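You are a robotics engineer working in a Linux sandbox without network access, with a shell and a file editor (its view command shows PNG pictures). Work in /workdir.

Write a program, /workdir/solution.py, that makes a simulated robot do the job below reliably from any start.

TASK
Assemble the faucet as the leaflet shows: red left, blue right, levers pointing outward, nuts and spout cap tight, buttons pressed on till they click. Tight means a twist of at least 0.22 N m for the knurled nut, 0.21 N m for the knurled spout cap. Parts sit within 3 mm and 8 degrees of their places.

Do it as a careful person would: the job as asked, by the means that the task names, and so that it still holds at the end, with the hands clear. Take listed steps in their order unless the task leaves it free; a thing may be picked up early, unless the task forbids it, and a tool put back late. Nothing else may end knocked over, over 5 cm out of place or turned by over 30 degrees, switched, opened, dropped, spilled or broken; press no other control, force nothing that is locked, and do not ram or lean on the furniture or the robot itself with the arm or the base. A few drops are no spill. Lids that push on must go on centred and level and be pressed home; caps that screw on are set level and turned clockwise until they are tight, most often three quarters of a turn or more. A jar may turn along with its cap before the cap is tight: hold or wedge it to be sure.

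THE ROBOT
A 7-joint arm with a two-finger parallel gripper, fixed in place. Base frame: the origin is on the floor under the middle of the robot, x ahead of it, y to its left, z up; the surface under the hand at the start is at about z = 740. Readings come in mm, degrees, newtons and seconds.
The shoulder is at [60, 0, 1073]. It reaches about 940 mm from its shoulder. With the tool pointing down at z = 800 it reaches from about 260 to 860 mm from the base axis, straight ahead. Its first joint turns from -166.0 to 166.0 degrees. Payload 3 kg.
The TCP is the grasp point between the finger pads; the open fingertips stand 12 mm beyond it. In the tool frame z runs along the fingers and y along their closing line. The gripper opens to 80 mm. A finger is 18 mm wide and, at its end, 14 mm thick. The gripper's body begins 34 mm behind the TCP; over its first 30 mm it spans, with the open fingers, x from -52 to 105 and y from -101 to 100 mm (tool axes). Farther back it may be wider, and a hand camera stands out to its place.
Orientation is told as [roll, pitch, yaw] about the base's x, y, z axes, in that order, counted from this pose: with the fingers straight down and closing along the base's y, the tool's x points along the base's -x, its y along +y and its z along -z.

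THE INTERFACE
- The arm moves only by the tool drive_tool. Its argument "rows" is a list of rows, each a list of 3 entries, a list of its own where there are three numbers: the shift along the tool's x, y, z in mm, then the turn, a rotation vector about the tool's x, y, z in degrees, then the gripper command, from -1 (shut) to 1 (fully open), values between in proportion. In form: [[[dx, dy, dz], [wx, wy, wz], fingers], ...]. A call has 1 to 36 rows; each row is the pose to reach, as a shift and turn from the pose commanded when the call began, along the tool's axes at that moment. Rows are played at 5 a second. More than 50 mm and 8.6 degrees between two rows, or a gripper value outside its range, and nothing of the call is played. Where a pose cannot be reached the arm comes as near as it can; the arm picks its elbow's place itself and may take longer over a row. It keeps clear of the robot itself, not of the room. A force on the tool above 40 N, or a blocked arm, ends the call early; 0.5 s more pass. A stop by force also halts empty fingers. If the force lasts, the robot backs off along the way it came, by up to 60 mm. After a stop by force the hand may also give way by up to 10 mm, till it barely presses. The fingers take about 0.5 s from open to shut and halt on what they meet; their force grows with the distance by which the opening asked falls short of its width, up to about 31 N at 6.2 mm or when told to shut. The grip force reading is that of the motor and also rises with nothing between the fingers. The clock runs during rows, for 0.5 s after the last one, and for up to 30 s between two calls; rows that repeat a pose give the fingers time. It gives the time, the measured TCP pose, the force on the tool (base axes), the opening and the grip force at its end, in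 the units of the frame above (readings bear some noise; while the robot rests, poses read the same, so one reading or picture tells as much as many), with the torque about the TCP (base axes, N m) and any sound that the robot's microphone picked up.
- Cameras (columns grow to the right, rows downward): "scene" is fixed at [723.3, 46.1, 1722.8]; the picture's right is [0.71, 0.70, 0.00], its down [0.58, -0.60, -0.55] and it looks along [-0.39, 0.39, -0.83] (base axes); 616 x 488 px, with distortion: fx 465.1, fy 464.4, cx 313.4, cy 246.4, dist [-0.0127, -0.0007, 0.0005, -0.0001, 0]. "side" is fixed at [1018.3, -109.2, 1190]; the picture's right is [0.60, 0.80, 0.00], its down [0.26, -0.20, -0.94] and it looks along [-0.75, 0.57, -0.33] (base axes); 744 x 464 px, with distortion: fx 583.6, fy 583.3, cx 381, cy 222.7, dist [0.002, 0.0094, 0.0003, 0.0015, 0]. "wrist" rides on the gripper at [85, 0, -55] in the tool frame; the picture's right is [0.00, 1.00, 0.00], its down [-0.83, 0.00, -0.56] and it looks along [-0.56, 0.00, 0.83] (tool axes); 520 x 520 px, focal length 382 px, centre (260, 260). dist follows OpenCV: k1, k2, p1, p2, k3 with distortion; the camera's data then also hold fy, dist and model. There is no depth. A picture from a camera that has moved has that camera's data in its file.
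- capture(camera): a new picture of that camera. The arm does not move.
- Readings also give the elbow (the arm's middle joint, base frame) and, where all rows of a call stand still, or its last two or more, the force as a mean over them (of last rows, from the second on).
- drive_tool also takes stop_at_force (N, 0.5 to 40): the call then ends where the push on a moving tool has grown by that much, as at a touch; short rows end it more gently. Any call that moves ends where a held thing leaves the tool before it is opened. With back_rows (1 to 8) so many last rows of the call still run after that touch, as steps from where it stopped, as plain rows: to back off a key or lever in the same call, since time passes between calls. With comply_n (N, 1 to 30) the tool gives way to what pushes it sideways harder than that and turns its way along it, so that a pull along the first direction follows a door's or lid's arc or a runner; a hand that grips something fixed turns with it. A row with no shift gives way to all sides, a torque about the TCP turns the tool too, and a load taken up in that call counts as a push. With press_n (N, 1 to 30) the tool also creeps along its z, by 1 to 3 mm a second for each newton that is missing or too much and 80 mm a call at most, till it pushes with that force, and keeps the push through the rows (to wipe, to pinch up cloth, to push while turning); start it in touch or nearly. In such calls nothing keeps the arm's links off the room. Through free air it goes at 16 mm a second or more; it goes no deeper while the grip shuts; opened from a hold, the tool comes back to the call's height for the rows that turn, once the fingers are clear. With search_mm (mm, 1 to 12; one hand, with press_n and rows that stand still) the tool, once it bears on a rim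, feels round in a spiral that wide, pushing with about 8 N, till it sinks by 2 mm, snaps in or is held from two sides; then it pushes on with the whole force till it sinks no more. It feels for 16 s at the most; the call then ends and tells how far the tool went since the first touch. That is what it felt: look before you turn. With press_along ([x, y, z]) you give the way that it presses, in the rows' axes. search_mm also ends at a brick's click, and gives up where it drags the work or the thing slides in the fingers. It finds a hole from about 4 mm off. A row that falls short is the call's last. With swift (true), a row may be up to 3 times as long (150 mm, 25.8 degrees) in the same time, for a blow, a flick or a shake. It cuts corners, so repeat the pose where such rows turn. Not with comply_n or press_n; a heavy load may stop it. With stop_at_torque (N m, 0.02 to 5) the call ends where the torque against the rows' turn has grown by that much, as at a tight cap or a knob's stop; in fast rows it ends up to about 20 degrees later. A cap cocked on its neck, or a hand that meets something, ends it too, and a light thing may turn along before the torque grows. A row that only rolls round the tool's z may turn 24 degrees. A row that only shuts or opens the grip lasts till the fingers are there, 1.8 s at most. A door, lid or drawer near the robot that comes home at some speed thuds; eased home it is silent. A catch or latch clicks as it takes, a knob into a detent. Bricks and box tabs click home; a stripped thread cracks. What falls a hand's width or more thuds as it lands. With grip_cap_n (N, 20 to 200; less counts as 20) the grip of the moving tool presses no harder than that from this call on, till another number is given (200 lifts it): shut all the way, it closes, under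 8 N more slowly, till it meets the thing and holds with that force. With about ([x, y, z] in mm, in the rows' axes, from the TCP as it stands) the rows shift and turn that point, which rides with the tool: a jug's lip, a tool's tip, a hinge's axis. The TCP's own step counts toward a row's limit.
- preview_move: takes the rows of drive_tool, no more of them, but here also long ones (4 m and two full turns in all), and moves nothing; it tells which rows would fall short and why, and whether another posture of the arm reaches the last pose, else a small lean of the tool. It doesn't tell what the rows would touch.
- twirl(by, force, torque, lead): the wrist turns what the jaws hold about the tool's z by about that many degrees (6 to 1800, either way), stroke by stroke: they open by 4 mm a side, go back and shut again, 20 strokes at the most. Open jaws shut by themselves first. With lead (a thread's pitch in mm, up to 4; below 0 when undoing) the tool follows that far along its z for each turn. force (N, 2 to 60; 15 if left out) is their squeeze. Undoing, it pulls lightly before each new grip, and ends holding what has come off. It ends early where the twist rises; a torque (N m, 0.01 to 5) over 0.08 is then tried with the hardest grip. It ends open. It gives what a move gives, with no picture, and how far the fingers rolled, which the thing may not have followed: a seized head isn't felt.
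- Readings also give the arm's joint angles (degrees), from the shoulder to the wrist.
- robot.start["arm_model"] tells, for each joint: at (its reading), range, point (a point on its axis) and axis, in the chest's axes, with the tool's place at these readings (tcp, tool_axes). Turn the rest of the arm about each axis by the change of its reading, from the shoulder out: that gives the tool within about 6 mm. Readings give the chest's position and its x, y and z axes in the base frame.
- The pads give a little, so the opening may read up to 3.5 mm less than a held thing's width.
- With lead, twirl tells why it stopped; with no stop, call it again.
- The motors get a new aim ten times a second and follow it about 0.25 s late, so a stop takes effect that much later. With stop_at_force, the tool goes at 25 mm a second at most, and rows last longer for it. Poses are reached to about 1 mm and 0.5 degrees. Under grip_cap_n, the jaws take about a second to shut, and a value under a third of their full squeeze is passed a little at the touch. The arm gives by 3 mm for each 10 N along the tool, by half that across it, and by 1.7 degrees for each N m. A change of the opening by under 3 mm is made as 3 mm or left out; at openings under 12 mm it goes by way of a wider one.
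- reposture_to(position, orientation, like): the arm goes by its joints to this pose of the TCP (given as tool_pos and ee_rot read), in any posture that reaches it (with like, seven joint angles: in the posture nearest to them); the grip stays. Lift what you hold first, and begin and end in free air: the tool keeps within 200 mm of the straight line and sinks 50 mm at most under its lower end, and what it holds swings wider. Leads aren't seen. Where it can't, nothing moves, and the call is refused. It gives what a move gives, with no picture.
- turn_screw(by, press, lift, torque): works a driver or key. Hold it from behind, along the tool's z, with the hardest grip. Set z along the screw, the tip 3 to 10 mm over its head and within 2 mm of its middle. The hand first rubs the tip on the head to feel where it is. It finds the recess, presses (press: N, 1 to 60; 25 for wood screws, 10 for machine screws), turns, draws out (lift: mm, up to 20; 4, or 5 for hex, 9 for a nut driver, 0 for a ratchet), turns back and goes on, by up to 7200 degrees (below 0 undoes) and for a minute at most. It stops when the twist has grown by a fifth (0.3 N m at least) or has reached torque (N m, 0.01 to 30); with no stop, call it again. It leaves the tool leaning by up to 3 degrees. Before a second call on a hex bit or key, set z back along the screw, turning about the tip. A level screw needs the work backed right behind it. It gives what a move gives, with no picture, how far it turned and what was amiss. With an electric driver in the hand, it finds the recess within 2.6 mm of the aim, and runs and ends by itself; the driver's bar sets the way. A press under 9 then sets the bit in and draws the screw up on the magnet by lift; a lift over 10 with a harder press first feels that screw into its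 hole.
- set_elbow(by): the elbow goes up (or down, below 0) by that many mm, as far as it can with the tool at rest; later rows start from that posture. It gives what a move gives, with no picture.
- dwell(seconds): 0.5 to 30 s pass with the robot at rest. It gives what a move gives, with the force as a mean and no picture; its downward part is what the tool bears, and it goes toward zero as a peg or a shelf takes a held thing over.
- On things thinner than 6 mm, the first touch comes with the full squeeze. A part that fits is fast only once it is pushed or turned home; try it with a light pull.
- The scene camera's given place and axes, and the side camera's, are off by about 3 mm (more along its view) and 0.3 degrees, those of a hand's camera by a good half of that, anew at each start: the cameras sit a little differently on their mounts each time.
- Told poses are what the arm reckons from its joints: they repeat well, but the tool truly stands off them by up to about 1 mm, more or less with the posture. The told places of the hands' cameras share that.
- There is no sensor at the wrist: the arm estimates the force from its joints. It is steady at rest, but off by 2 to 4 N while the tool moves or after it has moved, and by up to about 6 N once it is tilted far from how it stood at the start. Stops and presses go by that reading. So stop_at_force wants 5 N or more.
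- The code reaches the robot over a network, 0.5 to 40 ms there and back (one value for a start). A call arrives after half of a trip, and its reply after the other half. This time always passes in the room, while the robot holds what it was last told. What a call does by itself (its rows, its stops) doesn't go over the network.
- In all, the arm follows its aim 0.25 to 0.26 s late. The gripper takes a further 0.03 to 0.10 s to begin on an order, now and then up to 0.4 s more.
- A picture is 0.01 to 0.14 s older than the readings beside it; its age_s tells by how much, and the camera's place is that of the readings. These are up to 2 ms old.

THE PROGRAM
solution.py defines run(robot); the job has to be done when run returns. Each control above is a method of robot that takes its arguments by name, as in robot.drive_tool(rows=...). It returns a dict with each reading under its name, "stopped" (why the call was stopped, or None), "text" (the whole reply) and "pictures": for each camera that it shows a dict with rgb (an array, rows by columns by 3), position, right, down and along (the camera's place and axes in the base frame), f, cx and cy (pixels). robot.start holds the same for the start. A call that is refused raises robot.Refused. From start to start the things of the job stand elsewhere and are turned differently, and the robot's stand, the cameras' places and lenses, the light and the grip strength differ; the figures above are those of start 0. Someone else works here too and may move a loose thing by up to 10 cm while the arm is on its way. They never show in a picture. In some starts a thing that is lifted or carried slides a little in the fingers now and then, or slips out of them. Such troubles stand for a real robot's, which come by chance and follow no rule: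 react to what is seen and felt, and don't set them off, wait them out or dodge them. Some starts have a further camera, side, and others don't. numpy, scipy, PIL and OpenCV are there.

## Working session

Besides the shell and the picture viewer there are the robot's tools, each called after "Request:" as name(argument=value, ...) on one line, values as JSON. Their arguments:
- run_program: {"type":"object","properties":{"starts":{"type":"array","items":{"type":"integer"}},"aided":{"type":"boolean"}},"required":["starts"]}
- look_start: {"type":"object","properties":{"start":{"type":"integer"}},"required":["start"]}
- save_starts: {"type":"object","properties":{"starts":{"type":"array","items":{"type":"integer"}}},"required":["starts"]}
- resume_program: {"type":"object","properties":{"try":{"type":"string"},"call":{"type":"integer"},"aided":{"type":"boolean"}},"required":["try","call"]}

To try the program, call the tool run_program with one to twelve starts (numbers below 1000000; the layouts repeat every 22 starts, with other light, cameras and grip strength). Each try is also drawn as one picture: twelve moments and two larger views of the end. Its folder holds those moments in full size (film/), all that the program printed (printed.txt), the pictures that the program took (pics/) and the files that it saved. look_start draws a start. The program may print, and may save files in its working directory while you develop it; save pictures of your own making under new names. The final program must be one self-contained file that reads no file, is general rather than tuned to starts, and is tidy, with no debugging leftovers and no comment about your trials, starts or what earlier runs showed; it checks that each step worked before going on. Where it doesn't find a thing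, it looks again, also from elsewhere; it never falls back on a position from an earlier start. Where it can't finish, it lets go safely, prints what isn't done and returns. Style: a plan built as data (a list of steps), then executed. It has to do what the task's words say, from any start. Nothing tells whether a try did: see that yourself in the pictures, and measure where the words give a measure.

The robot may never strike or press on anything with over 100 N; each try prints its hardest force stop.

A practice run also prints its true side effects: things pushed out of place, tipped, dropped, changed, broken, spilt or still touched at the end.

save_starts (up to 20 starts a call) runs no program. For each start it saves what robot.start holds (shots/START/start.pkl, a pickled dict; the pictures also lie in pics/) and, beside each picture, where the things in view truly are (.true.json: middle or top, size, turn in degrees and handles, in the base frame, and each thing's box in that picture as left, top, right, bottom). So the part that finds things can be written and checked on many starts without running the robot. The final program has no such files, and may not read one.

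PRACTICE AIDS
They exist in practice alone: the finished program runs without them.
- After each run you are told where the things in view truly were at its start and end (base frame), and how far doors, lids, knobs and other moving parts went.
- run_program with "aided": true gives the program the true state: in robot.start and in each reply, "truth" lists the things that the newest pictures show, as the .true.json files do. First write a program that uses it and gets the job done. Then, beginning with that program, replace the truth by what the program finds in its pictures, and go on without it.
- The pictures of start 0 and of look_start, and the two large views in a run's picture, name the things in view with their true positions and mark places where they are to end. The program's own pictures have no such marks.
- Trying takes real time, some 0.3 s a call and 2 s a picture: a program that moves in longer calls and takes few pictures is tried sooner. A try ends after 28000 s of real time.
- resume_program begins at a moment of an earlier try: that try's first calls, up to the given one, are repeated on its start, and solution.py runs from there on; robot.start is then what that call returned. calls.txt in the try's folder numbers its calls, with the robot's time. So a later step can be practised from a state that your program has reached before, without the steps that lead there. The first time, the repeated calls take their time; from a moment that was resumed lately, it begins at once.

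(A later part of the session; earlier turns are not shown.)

```bash
cd /workdir; cat src/e_parts* src/f_room* src/g_move*
```

```text
# ------------------------------------------------------------------------------- finding things

COUNTS = {"nut": 2, "ring": 3, "bell": 2, "red cartridge": 1, "blue cartridge": 1, "red button": 1,
          "blue button": 1, "spout": 1, "lever": 2, "cap": 1, "tray": 1, "rod": 1}

# A way for a thing to rest: its poses about the spot where its round core is sought, that core,
# the yaws to try, and the spread of its pose along and about its own axes.
Stance = namedtuple("Stance", "kind poses core yaws doubt")
LEVEL, UPRIGHT, LOOSE = (3, 3, 0.3, 0, 0, 0), (3, 3, 0.3, 0, 0, 6), (3, 3, 3, 4, 4, 4)


def cartridge_stances(colour):
    kind = f"{colour} cartridge"
    standing = Shape(SHAPES[kind].solids[:2], [circle(10, 30), circle(3, 80)])
    body = Shape([lathed([(9, 3), (12, 10), (9, 17)], colour)])
    lying = [frame((-15, 0, 10), pitch=90) @ frame(yaw=90)]
    return [Stance(kind, [frame(), frame(6 * UP)], standing, range(0, 180, 10), (3, 3, 1, 0.5, 0.5, 8)),
            Stance(kind, lying, body, range(0, 360, 6), (3, 0.3, 3, 0.5, 4, 0))]


STANCES = [
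    *[Stance(kind, [frame()], SHAPES[kind], [0], LEVEL)
      for kind in ("ring", "nut", "bell", "cap", "red button", "blue button")],
    Stance("lever", [frame()], Shape([LEVER_HUB], [circle(12.15, 18)]), range(0, 360, 4), UPRIGHT),
    *cartridge_stances("red"), *cartridge_stances("blue"),
    Stance("spout", [frame(top * UP, pitch=pitch) @ frame(-46 * UP) for top, pitch in ((50.5, 18.5), (52, 2))],
           Shape([lathed([(18.5, 49), (17.1, 51)])], [circle(16.8, 51), circle(8.2, 51)]), range(0, 360, 4), LOOSE),
    Stance("tray", [frame((25.5, -65, 0)), frame((-29.5, -65, 0))], Shape([lathed([(10.5, 18.4), (10.5, 18.5)])]),
           range(0, 360, 3), (3, 3, 0, 0, 0, 2)),
    Stance("rod", [frame((-78.4, 0, 2.5), pitch=86.5)], Shape([lathed([(5, 2), (8.5, 7), (5, 12)])]),
           range(0, 360, 3), (0.3, 3, 3, 4, 0.3, 0)),
]
CELL = 36.0
GLIMPSED, FAINT, LIKELY, CLEAR = 0.2, 0.3, 0.4, 0.45
USUAL, NOVEL = 0.1, 0.08
TOPPLING_TILTS = {"rod": [(0, 65)], "spout": [(-15, 12), (-15, 20), (7, 92), (0, 122)]}
BASES = ("deck", "tray")


def views_of(point, views, most=4):
    """The views that show the point, the steepest first."""
    showing = [view for view in views if view.shows(point + lattice([-10, 10], [-10, 10], [0])).sum() >= 3]
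    return sorted(showing, key=lambda view: unit(point - view.eye)[2])[:most]


def busy_cells(middles, views):
    """Those of the cells where something stands out from the wood, each with its views."""
    cells = []
    for middle in middles:
        near = views_of(middle, views, 3)
        around = middle + level_shifts(CELL / 2, 9, (10, 45))
        if near and np.median([view.busy.at(view.project(around)).max() for view in near]) > 0.06:
            cells.append((middle, near))
    return cells


def core_peaks(stance, cells, taken):
    """The best spot for the stance's core in each cell, best first, away from what is known."""
    peaks, relief = [], Relief(taken, 3)
    for middle, views in cells:
        shifts = level_shifts(CELL / 2, 2.0)
        shifts = shifts[relief.depth(middle + shifts + stance.core.middle) < -3]
        if len(shifts):
            peaks.append(sweep(stance.core, [frame(middle)], views, shifts))
    kept = []
    for mark, pose in sorted(peaks, key=by_mark, reverse=True):
        if mark > 0.1 and all(np.linalg.norm(pose[:3, 3] - other[:3, 3]) > 15 for other in kept):
            kept.append(pose)
    return kept


def settle_stance(stance, spot, views, others):
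    """The mark and the thing, if its core is at about this spot."""
    shape = SHAPES[stance.kind]
    views = views_of(spot[:3, 3] + stance.core.middle, views)
    poses = [spot @ frame(yaw=yaw) @ pose for yaw in stance.yaws for pose in stance.poses]
    _, pose = sweep(shape, poses, views[:2] if len(poses) > 50 else views, level_shifts(4.5, 1.5))
    thing = Thing(stance.kind, fit(shape, pose, views, stance.doubt, others), stance.doubt)
    return marks_of(shape, thing.pose, views, others=others)[0], thing


def overlap(first, second):
    def pokes(one, other):
        middles = carry(inverse(other.pose) @ one.pose, [solid.middle for solid in one.shape.solids])
        return any((solid.distance(middles) < 0).any() for solid in other.shape.solids)

    return pokes(first, second) or pokes(second, first)


def search(kind, wanted, cells, views, known):
    """Up to so many things of a kind, each with its mark, that the views show in the cells besides the known ones."""
    taken = [thing for thing in known if "tray" not in (kind, thing.kind) or thing.kind in ("deck", "leaflet")]
    found = []
    if kind == "rod":
        trays = search("tray", 1, cells, views, [thing for thing in known if thing.kind != "tray"])
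        found = [(mark, Thing(kind, tray.pose @ frame(6 * UP), (2, 2, 0.5, 1.5, 1.5, 0))) for mark, tray in trays]

    def best(least):
        chosen = []
        for mark, thing in sorted(found, key=by_mark, reverse=True):
            if mark >= least and not any(overlap(thing, other) for other in [one for _, one in chosen] + taken):
                chosen.append((mark, thing))
        return chosen[:wanted]

    for stance in STANCES:
        if stance.kind == kind and len(best(CLEAR)) < wanted:
            for tries, spot in enumerate(core_peaks(stance, cells, taken)[:wanted + 7]):
                found.append(settle_stance(stance, spot, views, known))
                if len(best(CLEAR)) == wanted and (tries > wanted or len(stance.yaws) > 1):
                    break
    return best(FAINT)


def laid_down(kind, attitude):
    """The part so turned, with its middle over the origin and its lowest point on it."""
    shape = SHAPES[kind]
    return shifted(attitude, -np.append(carry(attitude, shape.middle)[:2], carry(attitude, shape.corners)[:, 2].min()))


def rests_of(kind):
    """Ways to let go of the part on the table, each with its doubt afterwards.

    The usual ones come first; then ever more tilted ones, from which it topples."""
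    usual = [([stance.poses[0]], stance.doubt) for stance in STANCES if stance.kind == kind]
    tilts = [] if len(usual) > 1 else TOPPLING_TILTS.get(kind, [(0, roll) for roll in (25, 50, 80, 92, 106)])
    sides = (1, -1) if keyed(kind) else [1]
    return usual + [([laid_down(kind, frame(pitch=pitch, roll=side * roll)) for side in sides], None)
                    for pitch, roll in tilts]


def attitudes(kind):
    """Coarse poses for all the ways in which the part may lie."""
    if kind in ("lever", "spout"):
        return [frame(yaw=yaw, pitch=pitch, roll=roll) for yaw, pitch, roll in
                lattice(range(0, 360, 8), [0], range(0, 360, 30))]
    step = 10 if SHAPES[kind].radius > 40 else 15
    return [frame(yaw=yaw, pitch=pitch) for pitch in range(0, 181, step) for yaw in
            np.linspace(0, 360, max(round(360 / step * np.sin(np.radians(pitch))), 1), endpoint=False)]


def novelty(view, known, size):
    """How full of strong edges that belong to nothing known a patch of that size round each pixel is."""
    strength = view.strong_edges()
    for thing in known:
        cv2.polylines(strength, [view.pixels(carry(thing.pose, line)) for line in thing.shape.lines], False, 0, 7)
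        for solid in thing.shape.solids:
            hull = cv2.convexHull(view.pixels(carry(thing.pose, solid.corners)))
            cv2.polylines(strength, [hull], True, 0, 7)
            if thing.kind not in BASES or solid in FITTINGS:
                cv2.fillConvexPoly(strength, hull, 0)
    return cv2.blur(strength, (round(size / view.pixel_size(view.on_plane(view.centre, TABLE_Z))),) * 2)


def novel_places(size, middles, views, known):
    """Round each middle, the spots just over the table, tray or deck where something new shows; the newest first."""
    ground = Relief([thing for thing in known if thing.kind in BASES], 0)
    maps, places = {view: novelty(view, known, size) for view in views}, []
    for middle in middles:
        spots = middle + lattice(*[span(1.5 * CELL, 3)] * 2, range(4, 135, 5))
        spots, near = spots[abs(ground.depth(spots) + 24) < 22], views_of(middle, views, 3)
        if len(near) > 1:
            values = np.array([sample(maps[view], view.project(spots)) for view in near])
            hidden = ~np.array([view.shows(spots) for view in near])
            values = np.where(hidden.sum(0) > len(near) - 2, 0, (values + hidden).min(0))
            if values.max() > NOVEL:
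                places.append((values.max(), spots[values > 0.55 * values.max()], near))
    return sorted(places, key=by_mark, reverse=True)


def symmetries(kind):
    """The turns that leave a part looking the same."""
    step = 360 if kind in ("lever", "spout") else 180 if "cartridge" in kind else 10
    return np.array([frame(yaw=yaw) for yaw in range(0, 360, step)])


def keyed(kind):
    return len(symmetries(kind)) < 3


def angle_between(kind, first, second):
    turns = (inverse(first) @ second @ symmetries(kind))[:, :3, :3]
    return np.degrees(Rotation.from_matrix(turns).magnitude().min())


def levelled(part, views, others):
    """A part with a flat foot that may as well stand upright as lean a little is taken to stand upright."""
    if tilt_of(part.pose) < 10 and part.kind != "spout":
        doubt = (3, 3, 1.5, 0, 0, 6 * keyed(part.kind))
        level = fit(part.shape, frame(part.pose[:3, 3], bearing(part.pose[:3, 0])), views, doubt, others)
        marks = [marks_of(part.shape, pose, views, others=others)[0] for pose in (level, part.pose)]
        if marks[0] > marks[1] - 0.06:
            return Thing(part.kind, level, doubt)
    return part


def search_tumbled(kind, last_place, middles, views, known):
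    """Marks and poses for a part that lies anyhow, near its last place or where something new shows."""
    shape, found = SHAPES[kind], []
    spins = range(0, 180, 10) if "cartridge" in kind else [0]
    places = novel_places(1.6 * min(shape.hub.radius, 30), middles, views, known)[:6]
    places.append((0, last_place + lattice(span(18, 3), span(18, 3), span(24, 4)), views_of(last_place, views, 3)))
    for _, spots, near in places:
        poses = [shifted(pose, spots.mean(0) - carry(pose, shape.hub.middle)) for pose in attitudes(kind)]
        guesses = [sweep(shape, [pose], near, spots - spots.mean(0), rough=2) for pose in poses]
        tried = []
        for _, pose in sorted(guesses, key=by_mark, reverse=True):
            if len(tried) < 8 and all(angle_between(kind, pose, other) > 25 for other in tried):
                tried.append(pose)
        for pose in tried:
            pose = climb(shape, pose, near, known)
            _, pose = sweep(shape, [pose @ frame(yaw=spin) for spin in spins], near, np.zeros((1, 3)))
            pose = fit(shape, pose, near, LOOSE, known, frame(carry(pose, shape.middle)))
            thing = levelled(Thing(kind, pose, LOOSE), near, known)
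            met = [other for other in known if other.kind not in BASES and overlap(thing, other)]
            strayed = np.linalg.norm(thing.middle - last_place) > 45
            if thing.low[2] > TABLE_Z - 7 and not any(other.kind in (kind, "leaflet") or other.seated and strayed
                                                      for other in met):
                others = [other for other in known if other.seated or other not in met]
                found.append((marks_of(shape, thing.pose, near, others=others)[0] - 0.05 * len(met), thing))
    return sorted(found, key=by_mark, reverse=True)
# ---------------------------------------------------------------------------------------- room

class Thing:
    """doubt is how loosely its pose is known, along and about its own axes: None once it is lost."""

    def __init__(self, kind, pose, doubt=None):
        self.kind, self.shape, self.doubt = kind, SHAPES[kind], doubt
        self.seated, self.wound, self.tried_grips = False, 0.0, []
        self.put(pose)

    def put(self, pose):
        self.pose, self.middle = pose, carry(pose, self.shape.middle)
        corners = carry(pose, self.shape.corners)
        self.low, self.high = corners.min(0), corners.max(0)
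        self.patches = {}

    def patch(self, margin):
        """Its heights on a millimetre grid, widened by the margin, and the grid's first corner."""
        corner = np.floor(self.low[:2]).astype(int) - margin - 1
        if margin not in self.patches and margin:
            disk = cv2.getStructuringElement(cv2.MORPH_ELLIPSE, (2 * margin + 1,) * 2)
            self.patches[margin] = cv2.dilate(np.pad(self.patch(0)[0], margin), disk)
        elif margin not in self.patches:
            heights = np.zeros(np.ceil(self.high[:2]).astype(int) + 2 - corner, np.float32)
            for solid in self.shape.solids:
                cells = carry(self.pose, solid.corners)[:, :2] - corner
                i, j = lattice(*map(np.arange, cells.min(0).astype(int), cells.max(0) + 1)).astype(int).T
                heights[i, j] = np.maximum(heights[i, j], solid.tops(self.pose, corner + np.column_stack([i, j])))
            self.patches[0] = heights
        return self.patches[margin], corner


class Relief:
    """How high the things stand, seen from above and widened by a margin."""

    def __init__(self, things, margin, floor=TABLE_Z):
        patches = [thing.patch(margin) for thing in things] or [(np.zeros((1, 1)), np.zeros(2, int))]
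        self.floor, self.corner = floor, np.min([corner for _, corner in patches], 0) - 1
        self.size = np.max([corner + patch.shape for patch, corner in patches], 0) + 1 - self.corner
        self.heights = np.zeros(self.size, np.float32)
        for patch, corner in patches:
            i, j = corner - self.corner
            window = self.heights[i:i + patch.shape[0], j:j + patch.shape[1]]
            np.maximum(window, patch, out=window)

    def depth(self, points):
        """How far each point lies under it."""
        i, j = (np.clip(points[..., k] - self.corner[k] + 0.5, 0, self.size[k] - 1).astype(np.int32) for k in (0, 1))
        return np.maximum(self.heights[i, j], self.floor) - points[..., 2]


@lru_cache(maxsize=12)
def relief_of(placed_things, margin, floor):
    return Relief([thing for thing, _ in placed_things], margin, floor)


def deck_guesses(view):
    """Poses of the deck, best first, that put one of its brass fittings on a brass patch."""
    middles, areas = view.blobs("brass", 5)
    spots = view.on_plane(middles[np.argsort(-areas)], TABLE_Z + DECK_HEIGHT + 13) - 13 * UP
    guesses = []
    for spot in spots[abs(np.hypot(*spots[:, :2].T) - 600) < 300][:12]:
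        poses = [frame(spot, bearing(spot) - 90 + angle) for angle in span(60, 3)]
        shifts = lattice(span(112, 4), span(16, 4), [0])
        guesses.append(max((sweep(DECK_FROM_AFAR, [pose], [view], shifts @ pose[:3, :3].T) for pose in poses),
                           key=by_mark))
    return sorted(guesses, key=by_mark, reverse=True)


def find_leaflet(deck, views):
    shifts = lattice(span(250, 5), span(140, 5), [0]) @ deck[:3, :3].T
    _, pose = sweep(LEAFLET, yawed(deck @ frame((0, 220, -DECK_HEIGHT)), span(24, 2)), views, shifts)
    pose = fit(LEAFLET, pose, views, [5, 5, 0, 0, 0, 2])
    return marks_of(LEAFLET, pose, views)[0], pose
# ---------------------------------------------------------------------------- moving and looking

TALLEST_LOOSE = TABLE_Z + 90
MOST_STRAIN = 2.8


class Mover:
    """Takes the hand, and what it holds, from place to place without touching what is known."""

    def __init__(self, robot):
        self.arm = Arm(robot)
        self.deck = self.leaflet = self.work_area = None
        self.loose = []
        self.held = self.grip = self.lost = None

    def things(self, but=None):
        return [thing for thing in (self.deck, self.leaflet, *self.loose) if thing not in (None, but, self.held)]

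    def relief(self, margin, but=None, floor=TABLE_Z):
        things = self.things(but) + [self.lost] * bool(self.lost)
        return relief_of(tuple((thing, thing.pose.tobytes()) for thing in things), margin, floor)

    def rise(self, poses, opening, margin, but=None, floor=TABLE_Z, load=(), tucked=False):
        """How far each pose has to rise for the arm to pass over the things, widened by the margin.

        Tucked fingers may be under the rim of the deck."""
        relief, fingers = self.relief(margin, but, floor), riding(poses, finger_skin(round(opening)))
        depths = [relief.depth(fingers), relief.depth(riding(poses, BODY_SKIN)) + 2,
                  self.relief(22, but).depth(self.arm.link_points(poses)) + 5,
                  relief.depth(riding(poses, np.reshape(load, (-1, 3))))]
        if tucked:
            x, y, z = np.moveaxis(carry(inverse(self.deck.pose), fingers), -1, 0)
            depths[0][(abs(x) < 130) & (abs(y) > 22) & (abs(y - 6.5) < 53.5 + margin) & (z < -20)] = -1
        return np.concatenate(depths, 1).max(1)

    def walled(self, poses):
        """Whether the hand or the wrist stands out beyond the table's ends or its back, where walls may be."""
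        if self.deck is None:
            return np.zeros(len(poses), bool)
        points = np.concatenate([riding(poses, BODY_SKIN[::7]), self.arm.link_points(poses)], 1)
        x, y, _ = np.moveaxis(carry(inverse(self.deck.pose), points), -1, 0)
        return ((abs(x) > TABLE_HALF_LENGTH + 45) | (y > TABLE_BACK + 15)).any(1)

    def routes(self, goal):
        """Ways to the goal, the easiest first, that turn as the last joint allows."""
        start, shoulder = self.arm.pose, self.arm.shoulder
        first, last = tool_angles(start), tool_angles(goal)
        swing = wrap(bearing(goal[:3, 3] - shoulder) - bearing(start[:3, 3] - shoulder))
        unwinding = self.arm.reading["joint angles"][6] - posture_for(shoulder, goal[None]).twist[0]
        last[0] = wrap(last[0], first[0] + swing + unwinding)
        count = int(max(np.linalg.norm(goal[:3, 3] - start[:3, 3]) / 32, np.abs(last - first).max() / 6)) + 2
        routes = []
        for ease in (0.0, 0.4, 0.8):
            route = []
            for share in np.linspace(0, 1, count):
                origin = start[:3, 3] + share * (goal[:3, 3] - start[:3, 3])
                angles = first + share * (last - first)
                pull = ease * np.sin(np.pi * share)
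                outward = (origin - shoulder) * [1, 1, 0]
                route.append(tool_frame(origin + pull * (540 * unit(outward) - outward),
                                        angles[0], *(1 - pull) * angles[1:]))
            routes.append(self.raised(np.array(route)))
        return sorted(routes, key=lambda poses: max(self.arm.strain(poses).max(), 0.5) + self.walled(poses).sum())

    def raised(self, route):
        """The route, as high as it has to be, with one rise and one fall."""
        load = carry(inverse(self.grip.grasp), self.held.shape.corners[::3]) if self.held else ()
        needed = route[:, 2, 3] + np.maximum(self.rise(route, self.arm.opening, 22, None, TALLEST_LOOSE, load) + 12, 0)
        route[:, 2, 3] = np.minimum(np.maximum.accumulate(needed), np.maximum.accumulate(needed[::-1])[::-1])
        route[:, 2, 3] = maximum_filter1d(route[:, 2, 3], 5)
        return route

    def way_to(self, goal, then=()):
        """Waypoints to the goal, if the arm can follow them and then the further poses."""
        for route in self.routes(goal)[:2]:
            way = [route[0], *route, route[-1], goal]
            if self.arm.can_follow(way + list(then)):
                return way
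        return None

    def go(self, way, step=45.0):
        stop = self.arm.follow(way, step=min(step, 36) if self.held else step)
        if stop:
            raise Trouble(f"the arm was stopped on its way: {stop}")

    def first_way(self, goals, then=lambda index: ()):
        """Which goal is the first that the arm can reach, if need be from a fresh posture, and the way there."""
        for fresh in (False, True):
            if fresh and len(goals):
                self.refresh_posture(goals[0])
            for index, goal in enumerate(goals):
                way = self.way_to(goal, then(index))
                if way:
                    return index, way
        return None, []

    def go_to_one_of(self, goals, then=lambda index: ()):
        index, way = self.first_way(goals, then)
        self.go(way)
        return index

    def rise_to(self, height):
        self.arm.follow([shifted(self.arm.pose, max(height - self.arm.pose[2, 3], 0) * UP)], step=35)

    def refresh_posture(self, goal):
        """Goes by the joints to an easy pose, high up and facing the goal."""
        azimuth = float(np.clip(bearing(goal[:3, 3] - self.arm.shoulder), -100, 100))
        self.rise_to(1120)
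        origin = self.arm.shoulder + 460 * towards(azimuth) + 50 * UP
        self.arm.reposture(tool_frame(origin, azimuth), like=[azimuth, -10, 0, 110, 0, 80, -45])

    def viewpoints(self, target, distance, slants=(0, 12, 24, 36), liked=0.0, yaws=span(179, 15), but=None):
        """The easiest poses from which the wrist camera has the target in the middle of its picture."""
        choices = lattice(yaws, slants, (0, 50, 120))
        poses = np.array([tool_frame((0, 0, 0), yaw, CAMERA_SLANT - slant) for yaw, slant, _ in choices])
        cameras = poses @ self.arm.mount
        eyes = target - (distance + choices[:, 2:]) * cameras[:, :3, 2]
        poses[:, :3, 3] = eyes - cameras[:, :3, 3]
        strain = self.arm.strain(poses)
        twist = posture_for(self.arm.shoulder, poses).twist - self.arm.reading["joint angles"][6]
        cost = 3 * strain + abs(choices[:, 1] - liked) / 15 + abs(twist) / 120 + choices[:, 2] / 15
        free = np.flatnonzero((strain < 0.8) & (self.rise(poses, 80.0, 14) < -12) & ~self.walled(poses))
        found = []
        for index in free[np.argsort(cost[free])]:
            around = target + lattice([-14, 14], [-14, 14], [0]) + 35 * unit(eyes[index] - target)
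            hidden = np.any([thing.shape.hides(thing.pose, eyes[index], around) for thing in self.things(but)]
                            or [[False]], 0)
            found.append((hidden.sum(), poses[index]))
            if sum(not hidden for hidden, _ in found) == 6:
                break
        return [pose for _, pose in sorted(found, key=by_mark)[:6]]

    def look(self, target, distance, **wishes):
        """A list of one view of the target, or of none where the hand cannot get a sight of it."""
        if self.go_to_one_of(self.viewpoints(target, distance, **wishes)) is None:
            return []
        if self.arm.opening < 78:
            self.arm.open(80)
        return [self.arm.photograph()]
```

```bash
cd /workdir; cat src/h_survey* src/i_grasp*
```

```text
class Surveyor(Mover):
    """Finds the deck, what stands round it, and the parts."""

    def find_deck(self):
        """From the fixed camera if it can; else it swings the arm and looks again, with the hand's too."""
        arm = self.arm
        views = [View(arm.robot.start["pictures"]["scene"])]
        heading = bearing(arm.pose[:3, 3])
        for swing in (-40, 40, -80, 80, 0):
            for view in views:
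                for mark, guess in deck_guesses(view)[:2]:
                    if mark > 0.4 and self.confirm_deck(guess):
                        return
            azimuth = np.clip(heading + swing, -110, 110)
            self.go_to_one_of([tool_frame(480 * towards(azimuth) + 1150 * UP, azimuth)])
            views = [arm.photograph(), arm.fixed_view()]
        raise Trouble("the deck was not found")

    def confirm_deck(self, guess):
        views = self.look(guess[:3, 3], 400)
        mark, pose = sweep(DECK, yawed(guess, span(4, 1)), views, level_shifts(30, 1.5))
        if mark >= 0.3:
            self.deck = Thing("deck", fit(DECK, pose, views, [3, 3, 0, 0, 0, 1]))
        return mark >= 0.3

    def find_leaflet(self):
        for attempt in range(3):
            views = [self.arm.fixed_view()]
            mark, pose = find_leaflet(self.deck.pose, views)
            if mark < 0.35:
                views = self.look(carry(self.deck.pose, [100 * (attempt - 1), 220, 0]), 480, liked=20)
                mark, pose = find_leaflet(self.deck.pose, views)
            if mark >= 0.35:
                self.leaflet = Thing("leaflet", pose)
                return

    def calibrate(self):
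        """Looks at the deck from all round, near and far, to place both it and the wrist camera."""
        deck, views = self.deck.pose, []
        for turn, x, distance, slant in ((-90, -102, 180, 34), (-90, 0, 300, 0), (0, 102, 180, 34), (0, -102, 190, 5),
                                         (90, -102, 180, 34), (90, 102, 190, 5), (180, 102, 180, 34),
                                         (180, 0, 300, 10)):
            views += self.look(carry(deck, [x, -10, 13]), distance, slants=(slant, 20), liked=slant,
                               yaws=bearing(deck[:3, 3]) + turn + span(30, 10), but=self.deck)
        deck, self.arm.mount = fit_deck_and_mount(deck, self.arm.mount, views)
        self.deck.put(frame(deck[:3, 3], bearing(deck[:3, 0])))
        if marks_of(DECK, self.deck.pose, views)[0] < 0.5:
            raise Trouble("the pictures of the deck do not agree")

    def missing(self):
        counts = {kind: count - sum(thing.kind == kind for thing in self.loose) for kind, count in COUNTS.items()}
        return {kind: count for kind, count in counts.items() if count > 0}

    def on_table(self, spots):
        x, y, _ = carry(inverse(self.deck.pose), spots).T
        return spots[(abs(x) < TABLE_HALF_LENGTH - 20) & (y > TABLE_FRONT - 20) & (y < TABLE_BACK - 60)]

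    def table_cells(self, views, middles):
        covers = [carry(self.deck.pose, DECK_TOP)]
        covers += [carry(self.leaflet.pose, LEAFLET.corners)] if self.leaflet else []
        return busy_cells(middles, [view.without(covers) for view in views])

    def overviews(self):
        """Views of the whole table and the spots to search in them; then with more views from other places."""
        views = []
        for front, back, first in ((-150, 130, 450), (-90, 80, 360)):
            row = np.arange(-first, first + 1, 180)
            for x, y in [(x, front) for x in row] + [(x, back) for x in row[::-1]]:
                views += self.look(carry(self.deck.pose, [x, y, -DECK_HEIGHT]), 400, slants=(0, 12, 24, 36, 48))
            yield views, self.on_table(self.deck.pose[:3, 3] - DECK_HEIGHT * UP + level_shifts(800, CELL))

    def survey(self):
        """Searches the table for the things that are not accounted for."""
        for views, middles in self.overviews():
            cells = self.table_cells(views, middles)
            for kind, count in self.missing().items():
                self.loose += [thing for _, thing in search(kind, count, cells, views, self.things())]
            if not self.missing():
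                return

    def take_stock(self):
        self.find_deck()
        self.find_leaflet()
        self.calibrate()
        self.survey()
        middles = np.array([thing.middle[:2] for thing in self.things()], np.float32)
        self.work_area = cv2.convexHull(middles)

    def search_rounds(self, spot):
        """Views and the spots to search in them: round one place, then everywhere."""
        target, views = spot + self.relief(0).depth(spot) * UP, []
        for turn, slant in ((0, 0), (-80, 28), (80, 28)):
            views += self.look(target, 290, slants=(0, 14, 28, 42), liked=slant,
                               yaws=bearing(spot) + turn + span(60, 15))
        yield views, self.on_table(spot + level_shifts(150, CELL))
        yield from self.overviews()

    def sightings(self, part, views, middles):
        """Places that may hold the part, the likeliest first, each as the ways in which it may lie."""
        kind, known, coarse = part.kind, self.things(), np.array([3 * CELL, 3 * CELL, 1])
        cells, blocks = self.table_cells(views, middles), np.unique((middles / coarse).round(), axis=0) * coarse
        found = [(mark + USUAL, thing) for mark, thing in search(kind, 2, cells, views, known)]
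        found += search_tumbled(kind, self.lost.middle, blocks, views, known)
        places = []
        for thing in [thing for mark, thing in sorted(found, key=by_mark, reverse=True) if mark >= FAINT]:
            same = [ways for ways in places if overlap(thing, ways[0])]
            if not same:
                places.append([thing])
            elif all(angle_between(kind, thing.pose, other.pose) > 15 for other in same[0]):
                same[0].append(thing)
        return places[:3]

    def likeliest(self, ways):
        """The one of these ways for a part to lie that close views bear out, or None."""
        self.loose.append(ways[0])
        try:
            views = self.close_views(ways[0], len(ways) > 1)
        finally:
            self.loose.remove(ways[0])
        marks = [self.recognise(thing, views) + USUAL / 2 * (tilt_of(thing.pose) < 25) for thing in ways]
        return ways[np.argmax(marks)] if max(marks) >= LIKELY else None

    def hunt(self, part):
        """Finds a part that is not where it was. Meanwhile the hand keeps clear of where it may have come down."""
        self.loose.remove(part)
        sunk = self.relief(0).depth(carry(part.pose, part.shape.corners)).max()
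        self.lost = Thing(part.kind, shifted(part.pose, min(sunk, 20) * UP))
        try:
            for views, middles in self.search_rounds(part.middle * [1, 1, 0] + TABLE_Z * UP):
                for thing in filter(None, map(self.likeliest, self.sightings(part, views, middles))):
                    part.put(thing.pose)
                    part.doubt, part.tried_grips = thing.doubt, []
                    return
        finally:
            self.loose.append(part)
            self.lost = None
        raise Trouble(f"the {part.kind} was not found")

    def close_views(self, part, doubtful=False):
        """One view from close by; two from different sides where the part's height or attitude is in doubt."""
        views = self.look(part.middle, 170, liked=18, but=part)
        if views and (doubtful or part.doubt[2] > 1):
            aside = tool_angles(self.arm.pose)[0] + np.outer([1, -1], range(60, 150, 15)).ravel()
            views += self.look(part.middle, 170, slants=(24, 36, 48), liked=36, yaws=aside, but=part)
        return views

    def recognise(self, part, views):
        """How well the views show the part at about its place, or 0. If they do, its pose is bettered."""
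        others = self.things(part)
        angles = span(9, 3) if any(part.doubt[3:]) else [0]
        poses = [turned(part.pose, angle * UP, part.middle) for angle in angles]
        _, pose = sweep(part.shape, poses, views, level_shifts(6, 0.75), others)
        pose = fit(part.shape, pose, views, part.doubt, others, reaches=(6, 4, 3, 2, 1.5, 1.5))
        mark = marks_of(part.shape, pose, views, others=others)[0]
        if mark < FAINT:
            return 0.0
        part.put(pose)
        return mark
# ------------------------------------------------------------------------------------- grasping

# A way to take a part: the TCP and the ends of the lines that the pads touch, as (x, z) in the part's
# frame; the hand's yaws there and its rolls about the first line; the width between the pads; a cost;
# and the angles by which the closing pads may swing the part round on the table.
Pinch = namedtuple("Pinch", "at lines yaws rolls width cost swings", defaults=[0.0, (0,)])
MAKESHIFT, ROUGH = 3.0, 8.0


def upright_pinch(z, low, high, width, yaws=(0,), cost=0.0):
    return Pinch((0, z), [((0, low), (0, high))], yaws, [0], width, cost)


CARTRIDGE_PINCHES = [upright_pinch(67, 52, 72, 8, (0, 90)), upright_pinch(50, 31, 52, 12.5, range(0, 180, 15), 1.0)]
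PINCHES = {
    "ring": [upright_pinch(4.5, 0.5, 7.6, 54)],
    "nut": [upright_pinch(20, 1, 19, 41)],
    "bell": [upright_pinch(26, 1, 24, 48.5)],
    "lever": [upright_pinch(15, 1, 16.7, 27, (0, 180)),
              upright_pinch(15, 1, 16.7, 27, [yaw + more for yaw in (0, 180) for more in span(66, 6) if more], 0.3),
              Pinch((22.5, 14), [((0, 2), (0, 16)), ((53, 8), (53, 14))],
                    [yaw + more for yaw in (90, 270) for more in span(15, 5)], [0], 72, MAKESHIFT),
              Pinch((45, 13), [((38, 11), (53, 11))], (0, 180), [0], 10.5, MAKESHIFT, span(45, 15)),
              Pinch((33, 13), [((28, 11), (41, 11))], (0, 180), [0], 9.5, MAKESHIFT, span(45, 15))],
    "spout": [Pinch((31, 31), [((24, 25.3), (38, 30))], (0, 180), (0, -12, 12, -24, 24), 20.5),
              Pinch((47, 35), [((39, 30.6), (55, 39.7))], (0, 180), np.outer([1, -1], range(60, 121, 6)).ravel(), 20,
                    MAKESHIFT)],
    "cap": [upright_pinch(13, 1, 13, 30)],
    "rod": [upright_pinch(83, 74, 83, 14)],
    "red cartridge": CARTRIDGE_PINCHES, "blue cartridge": CARTRIDGE_PINCHES,
    "red button": [upright_pinch(6, 1, 9.7, 19)], "blue button": [upright_pinch(6, 1, 9.7, 19)],
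}
SLACK, FINGER_GAP = 12.0, 1.2

# Ways to leave with a part: a rise, then a pull along the hand's heading together with a change of its lean.
EXITS = [(0, 0, 0), *[(0, pull, 0) for pull in (15, -15, 30, -30)], *lattice([24], (12, -12), (10, -10))]

# Where a part is to be put: a cost, its poses there, how far it may fall into them, and its doubt afterwards.
Aim = namedtuple("Aim", "cost goals drop doubt", defaults=[None])

# The hand's pose at the part and in the part's frame; the width between the pads, how much less they may
# read, and how far they open; the way out; and the aim that it serves.
Grip = namedtuple("Grip", "cost tool grasp width play opening exit aim", defaults=[EXITS[0], None])


def pinch_grips(kind, pose, pinch, raises):
    """Ways to take a part at this pose over a floor at 0, in groups that hold it alike."""
    at = np.array([pinch.at[0], 0, pinch.at[1]])
    ends = np.insert(np.array(pinch.lines, float), 1, 0, axis=2)
    lines, lengths = np.linspace(ends[:, 0], ends[:, 1], 20), np.linalg.norm(ends[:, 1] - ends[:, 0], axis=1)
    for yaw, pitch, roll, swing in lattice(pinch.yaws, range(-180, 180, 5), pinch.rolls, pinch.swings):
        grasp = turned(tool_frame(at, yaw, pitch), roll * unit(ends[0, 1] - ends[0, 0]), ends[0, 0])
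        poses = turned(pose, swing * UP, carry(pose, at)) @ symmetries(kind)
        ups = (poses @ grasp)[:, 2, :3]
        usable = (ups[:, 2] < -0.38) & (abs(ups[:, 1]) < min(abs(ups[:, 1]).min() + 0.06, 0.45))
        while usable.any():
            alike = usable & (np.linalg.norm(ups - ups[usable.argmax()], axis=1) < 0.06)
            usable &= ~alike
            tool, opening = poses[alike][0] @ grasp, min(pinch.width + SLACK + abs(swing) / 2, 80)
            lift = max(FINGER_GAP - carry(tool, finger_skin(opening))[:, 2].min(), 0)
            for aside, higher in lattice((0, -3.5, 3.5, -6.5, 6.5), raises):
                shift = (lift + higher) * UP + aside * unit(np.cross(tool[:3, 1], UP))
                moved = grasp @ frame((shift - (shift @ tool[:3, 1]) * tool[:3, 1]) @ tool[:3, :3])
                x, _, z = np.moveaxis(carry(inverse(moved), lines), -1, 0)
                touch = (np.mean((abs(x) < 8.5) & (z > -7) & (z < 11.7), 0) * lengths).min()
                if touch >= 3.4:
                    cost = (tilt_of(tool @ FINGERS_DOWN) / 70 + 2 * abs(tool[2, 1]) + abs(swing) / 40
                            + (aside / 5) ** 2 + higher / 8 + 2 / touch)
                    yield Grip(pinch.cost + cost, poses[alike] @ moved, moved, pinch.width, 4, opening)


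def rough_grips(kind, pose):
    """Ways to take it anyhow, which serve to get it out of a tight spot."""
    points = carry(pose, SHAPES[kind].filling)
    reach = 7 if SHAPES[kind].radius < 35 else 35
    for yaw, lean, ahead in lattice(range(0, 360, 15), (-20, 0, 20, 40), span(reach, 7)):
        tool = tool_frame(points.mean(0) + ahead * towards(yaw), yaw, lean)
        tool = shifted(tool, max(FINGER_GAP - carry(tool, finger_skin(0))[:, 2].min(), 0) * UP)
        x, y, z = carry(inverse(tool), points).T
        bands = [y[(abs(x) < 8 + more) & (abs(z - 2.5) < 9 + more)] for more in (0, 4)]
        if len(bands[0]) > 20 and np.ptp(bands[1]) < 66:
            touched, width = map(np.ptp, bands)
            tool = tool @ frame((0, (bands[1].min() + bands[1].max()) / 2, 0))
            yield Grip(ROUGH + (width - touched) / 2 + abs(ahead) / 10 + abs(lean) / 70, tool[None],
                       inverse(pose) @ tool, width + 1, width - 1.5, width + SLACK)


@lru_cache(maxsize=6)
def grips_at(kind, height, pitch, roll, makeshift):
    pose = frame(height * UP, 0, pitch, roll)
    groups = [group for pinch in PINCHES[kind] if makeshift or pinch.cost < MAKESHIFT
              for group in pinch_grips(kind, pose, pinch, (0, 4, 7.5) if makeshift else [0])]
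    groups += rough_grips(kind, pose) if makeshift else []
    return [group._replace(tool=inverse(pose) @ group.tool) for group in groups]


def grips_on(part, makeshift):
    """Ways to take the part as it lies, in groups that hold it alike."""
    x, y, z, height = part.pose[2]
    lie = height - max(part.low[2], TABLE_Z), -np.degrees(np.arcsin(np.clip(x, -1, 1))), bearing((z, y))
    return [group._replace(tool=part.pose @ group.tool) for group in grips_at(part.kind, *np.round(lie, 2), makeshift)]


def fouls(shape, grasp, width):
    """Whether more than the pads would touch the part."""
    points = carry(grasp, np.vstack([finger_skin(width + 3.5, 2.5) * [1.25, 1, 1], BODY_SKIN + 1.5 * UP]))
    points = points[np.linalg.norm(points - shape.middle, axis=1) < shape.radius + 1]
    return any((solid.distance(points) < 0.4).any() for solid in shape.solids)


def backed(tool, length):
    """The pose so much higher up that the pads stay in their planes."""
    return shifted(tool, length * unit(UP - tool[2, 1] * tool[:3, 1]))


def way_out(tool, rise, pull, lean):
    """The poses of an exit; from the last one the way up is free."""
    raised, heading = shifted(tool, rise * UP), unit(np.cross(tool[:3, 1], UP))
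    return np.array([shifted(turned(raised, share * lean * tool[:3, 1], raised[:3, 3]), share * pull * heading)
                     for share in (0, 0.5, 1)])


def grasp_in(view, shape, grasp):
    """The grasp that the view shows, if that clearly differs from the one expected."""
    tool, down = view.tool, backed(view.tool, -1)[:3, 3] - view.tool[:3, 3]
    taken, pivot = tool @ inverse(grasp), tool.copy()
    pivot[:3, :3] = np.column_stack([np.cross(tool[:3, 1], down), tool[:3, 1], down])
    best = marks_of(shape, fit(shape, taken, [view], (0.03, 0.3, 0.05, 0.1, 0.2, 0.1), pivot=pivot), [view])[0]
    swings = [([angle for angle in span(24, 3) if abs(angle) > 3], 0.2)] * (shape is not SHAPES["rod"])
    for angles, better in [([0], 0.1), *swings]:
        swung = [turned(taken, angle * tool[:3, 1], tool[:3, 3]) for angle in angles]
        pose = sweep(shape, swung, [view], np.outer(np.arange(-2, 14, 0.5), down))[1]
        pose = fit(shape, pose, [view], (0.03, 0.3, 0.5, 0.1, 0.2 if len(angles) == 1 else 1, 0.1), pivot=pivot)
        mark = marks_of(shape, pose, [view])[0]
        if mark > max(best + better, 0.4):
            best, grasp = mark, inverse(pose) @ tool
    return grasp


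def rod_tip_in(view, grasp):
    """The grasp of the rod, swung to where the view shows its shaft to end."""
    tool, end = view.tool, Shape([lathed([(2.5, 0), (2.5, 7)])])
    if abs(grasp[2, 2]) < 0.9:
        return grasp
    angles, aside = span(9, 0.25), np.outer(span(1, 0.25), tool[:3, 1])
    poses = [turned(tool @ inverse(grasp), angle * tool[:3, 1], tool[:3, 3]) for angle in angles]
    marks = np.array([marks_of(end, pose, [view], aside) - marks_of(end, pose @ frame(-9 * UP), [view], aside)
                      for pose in poses]).max(1)
    clear = marks.max() > max(CLEAR, marks[angles == 0][0] + 0.05)
    return inverse(poses[marks.argmax()]) @ tool if clear else grasp
```

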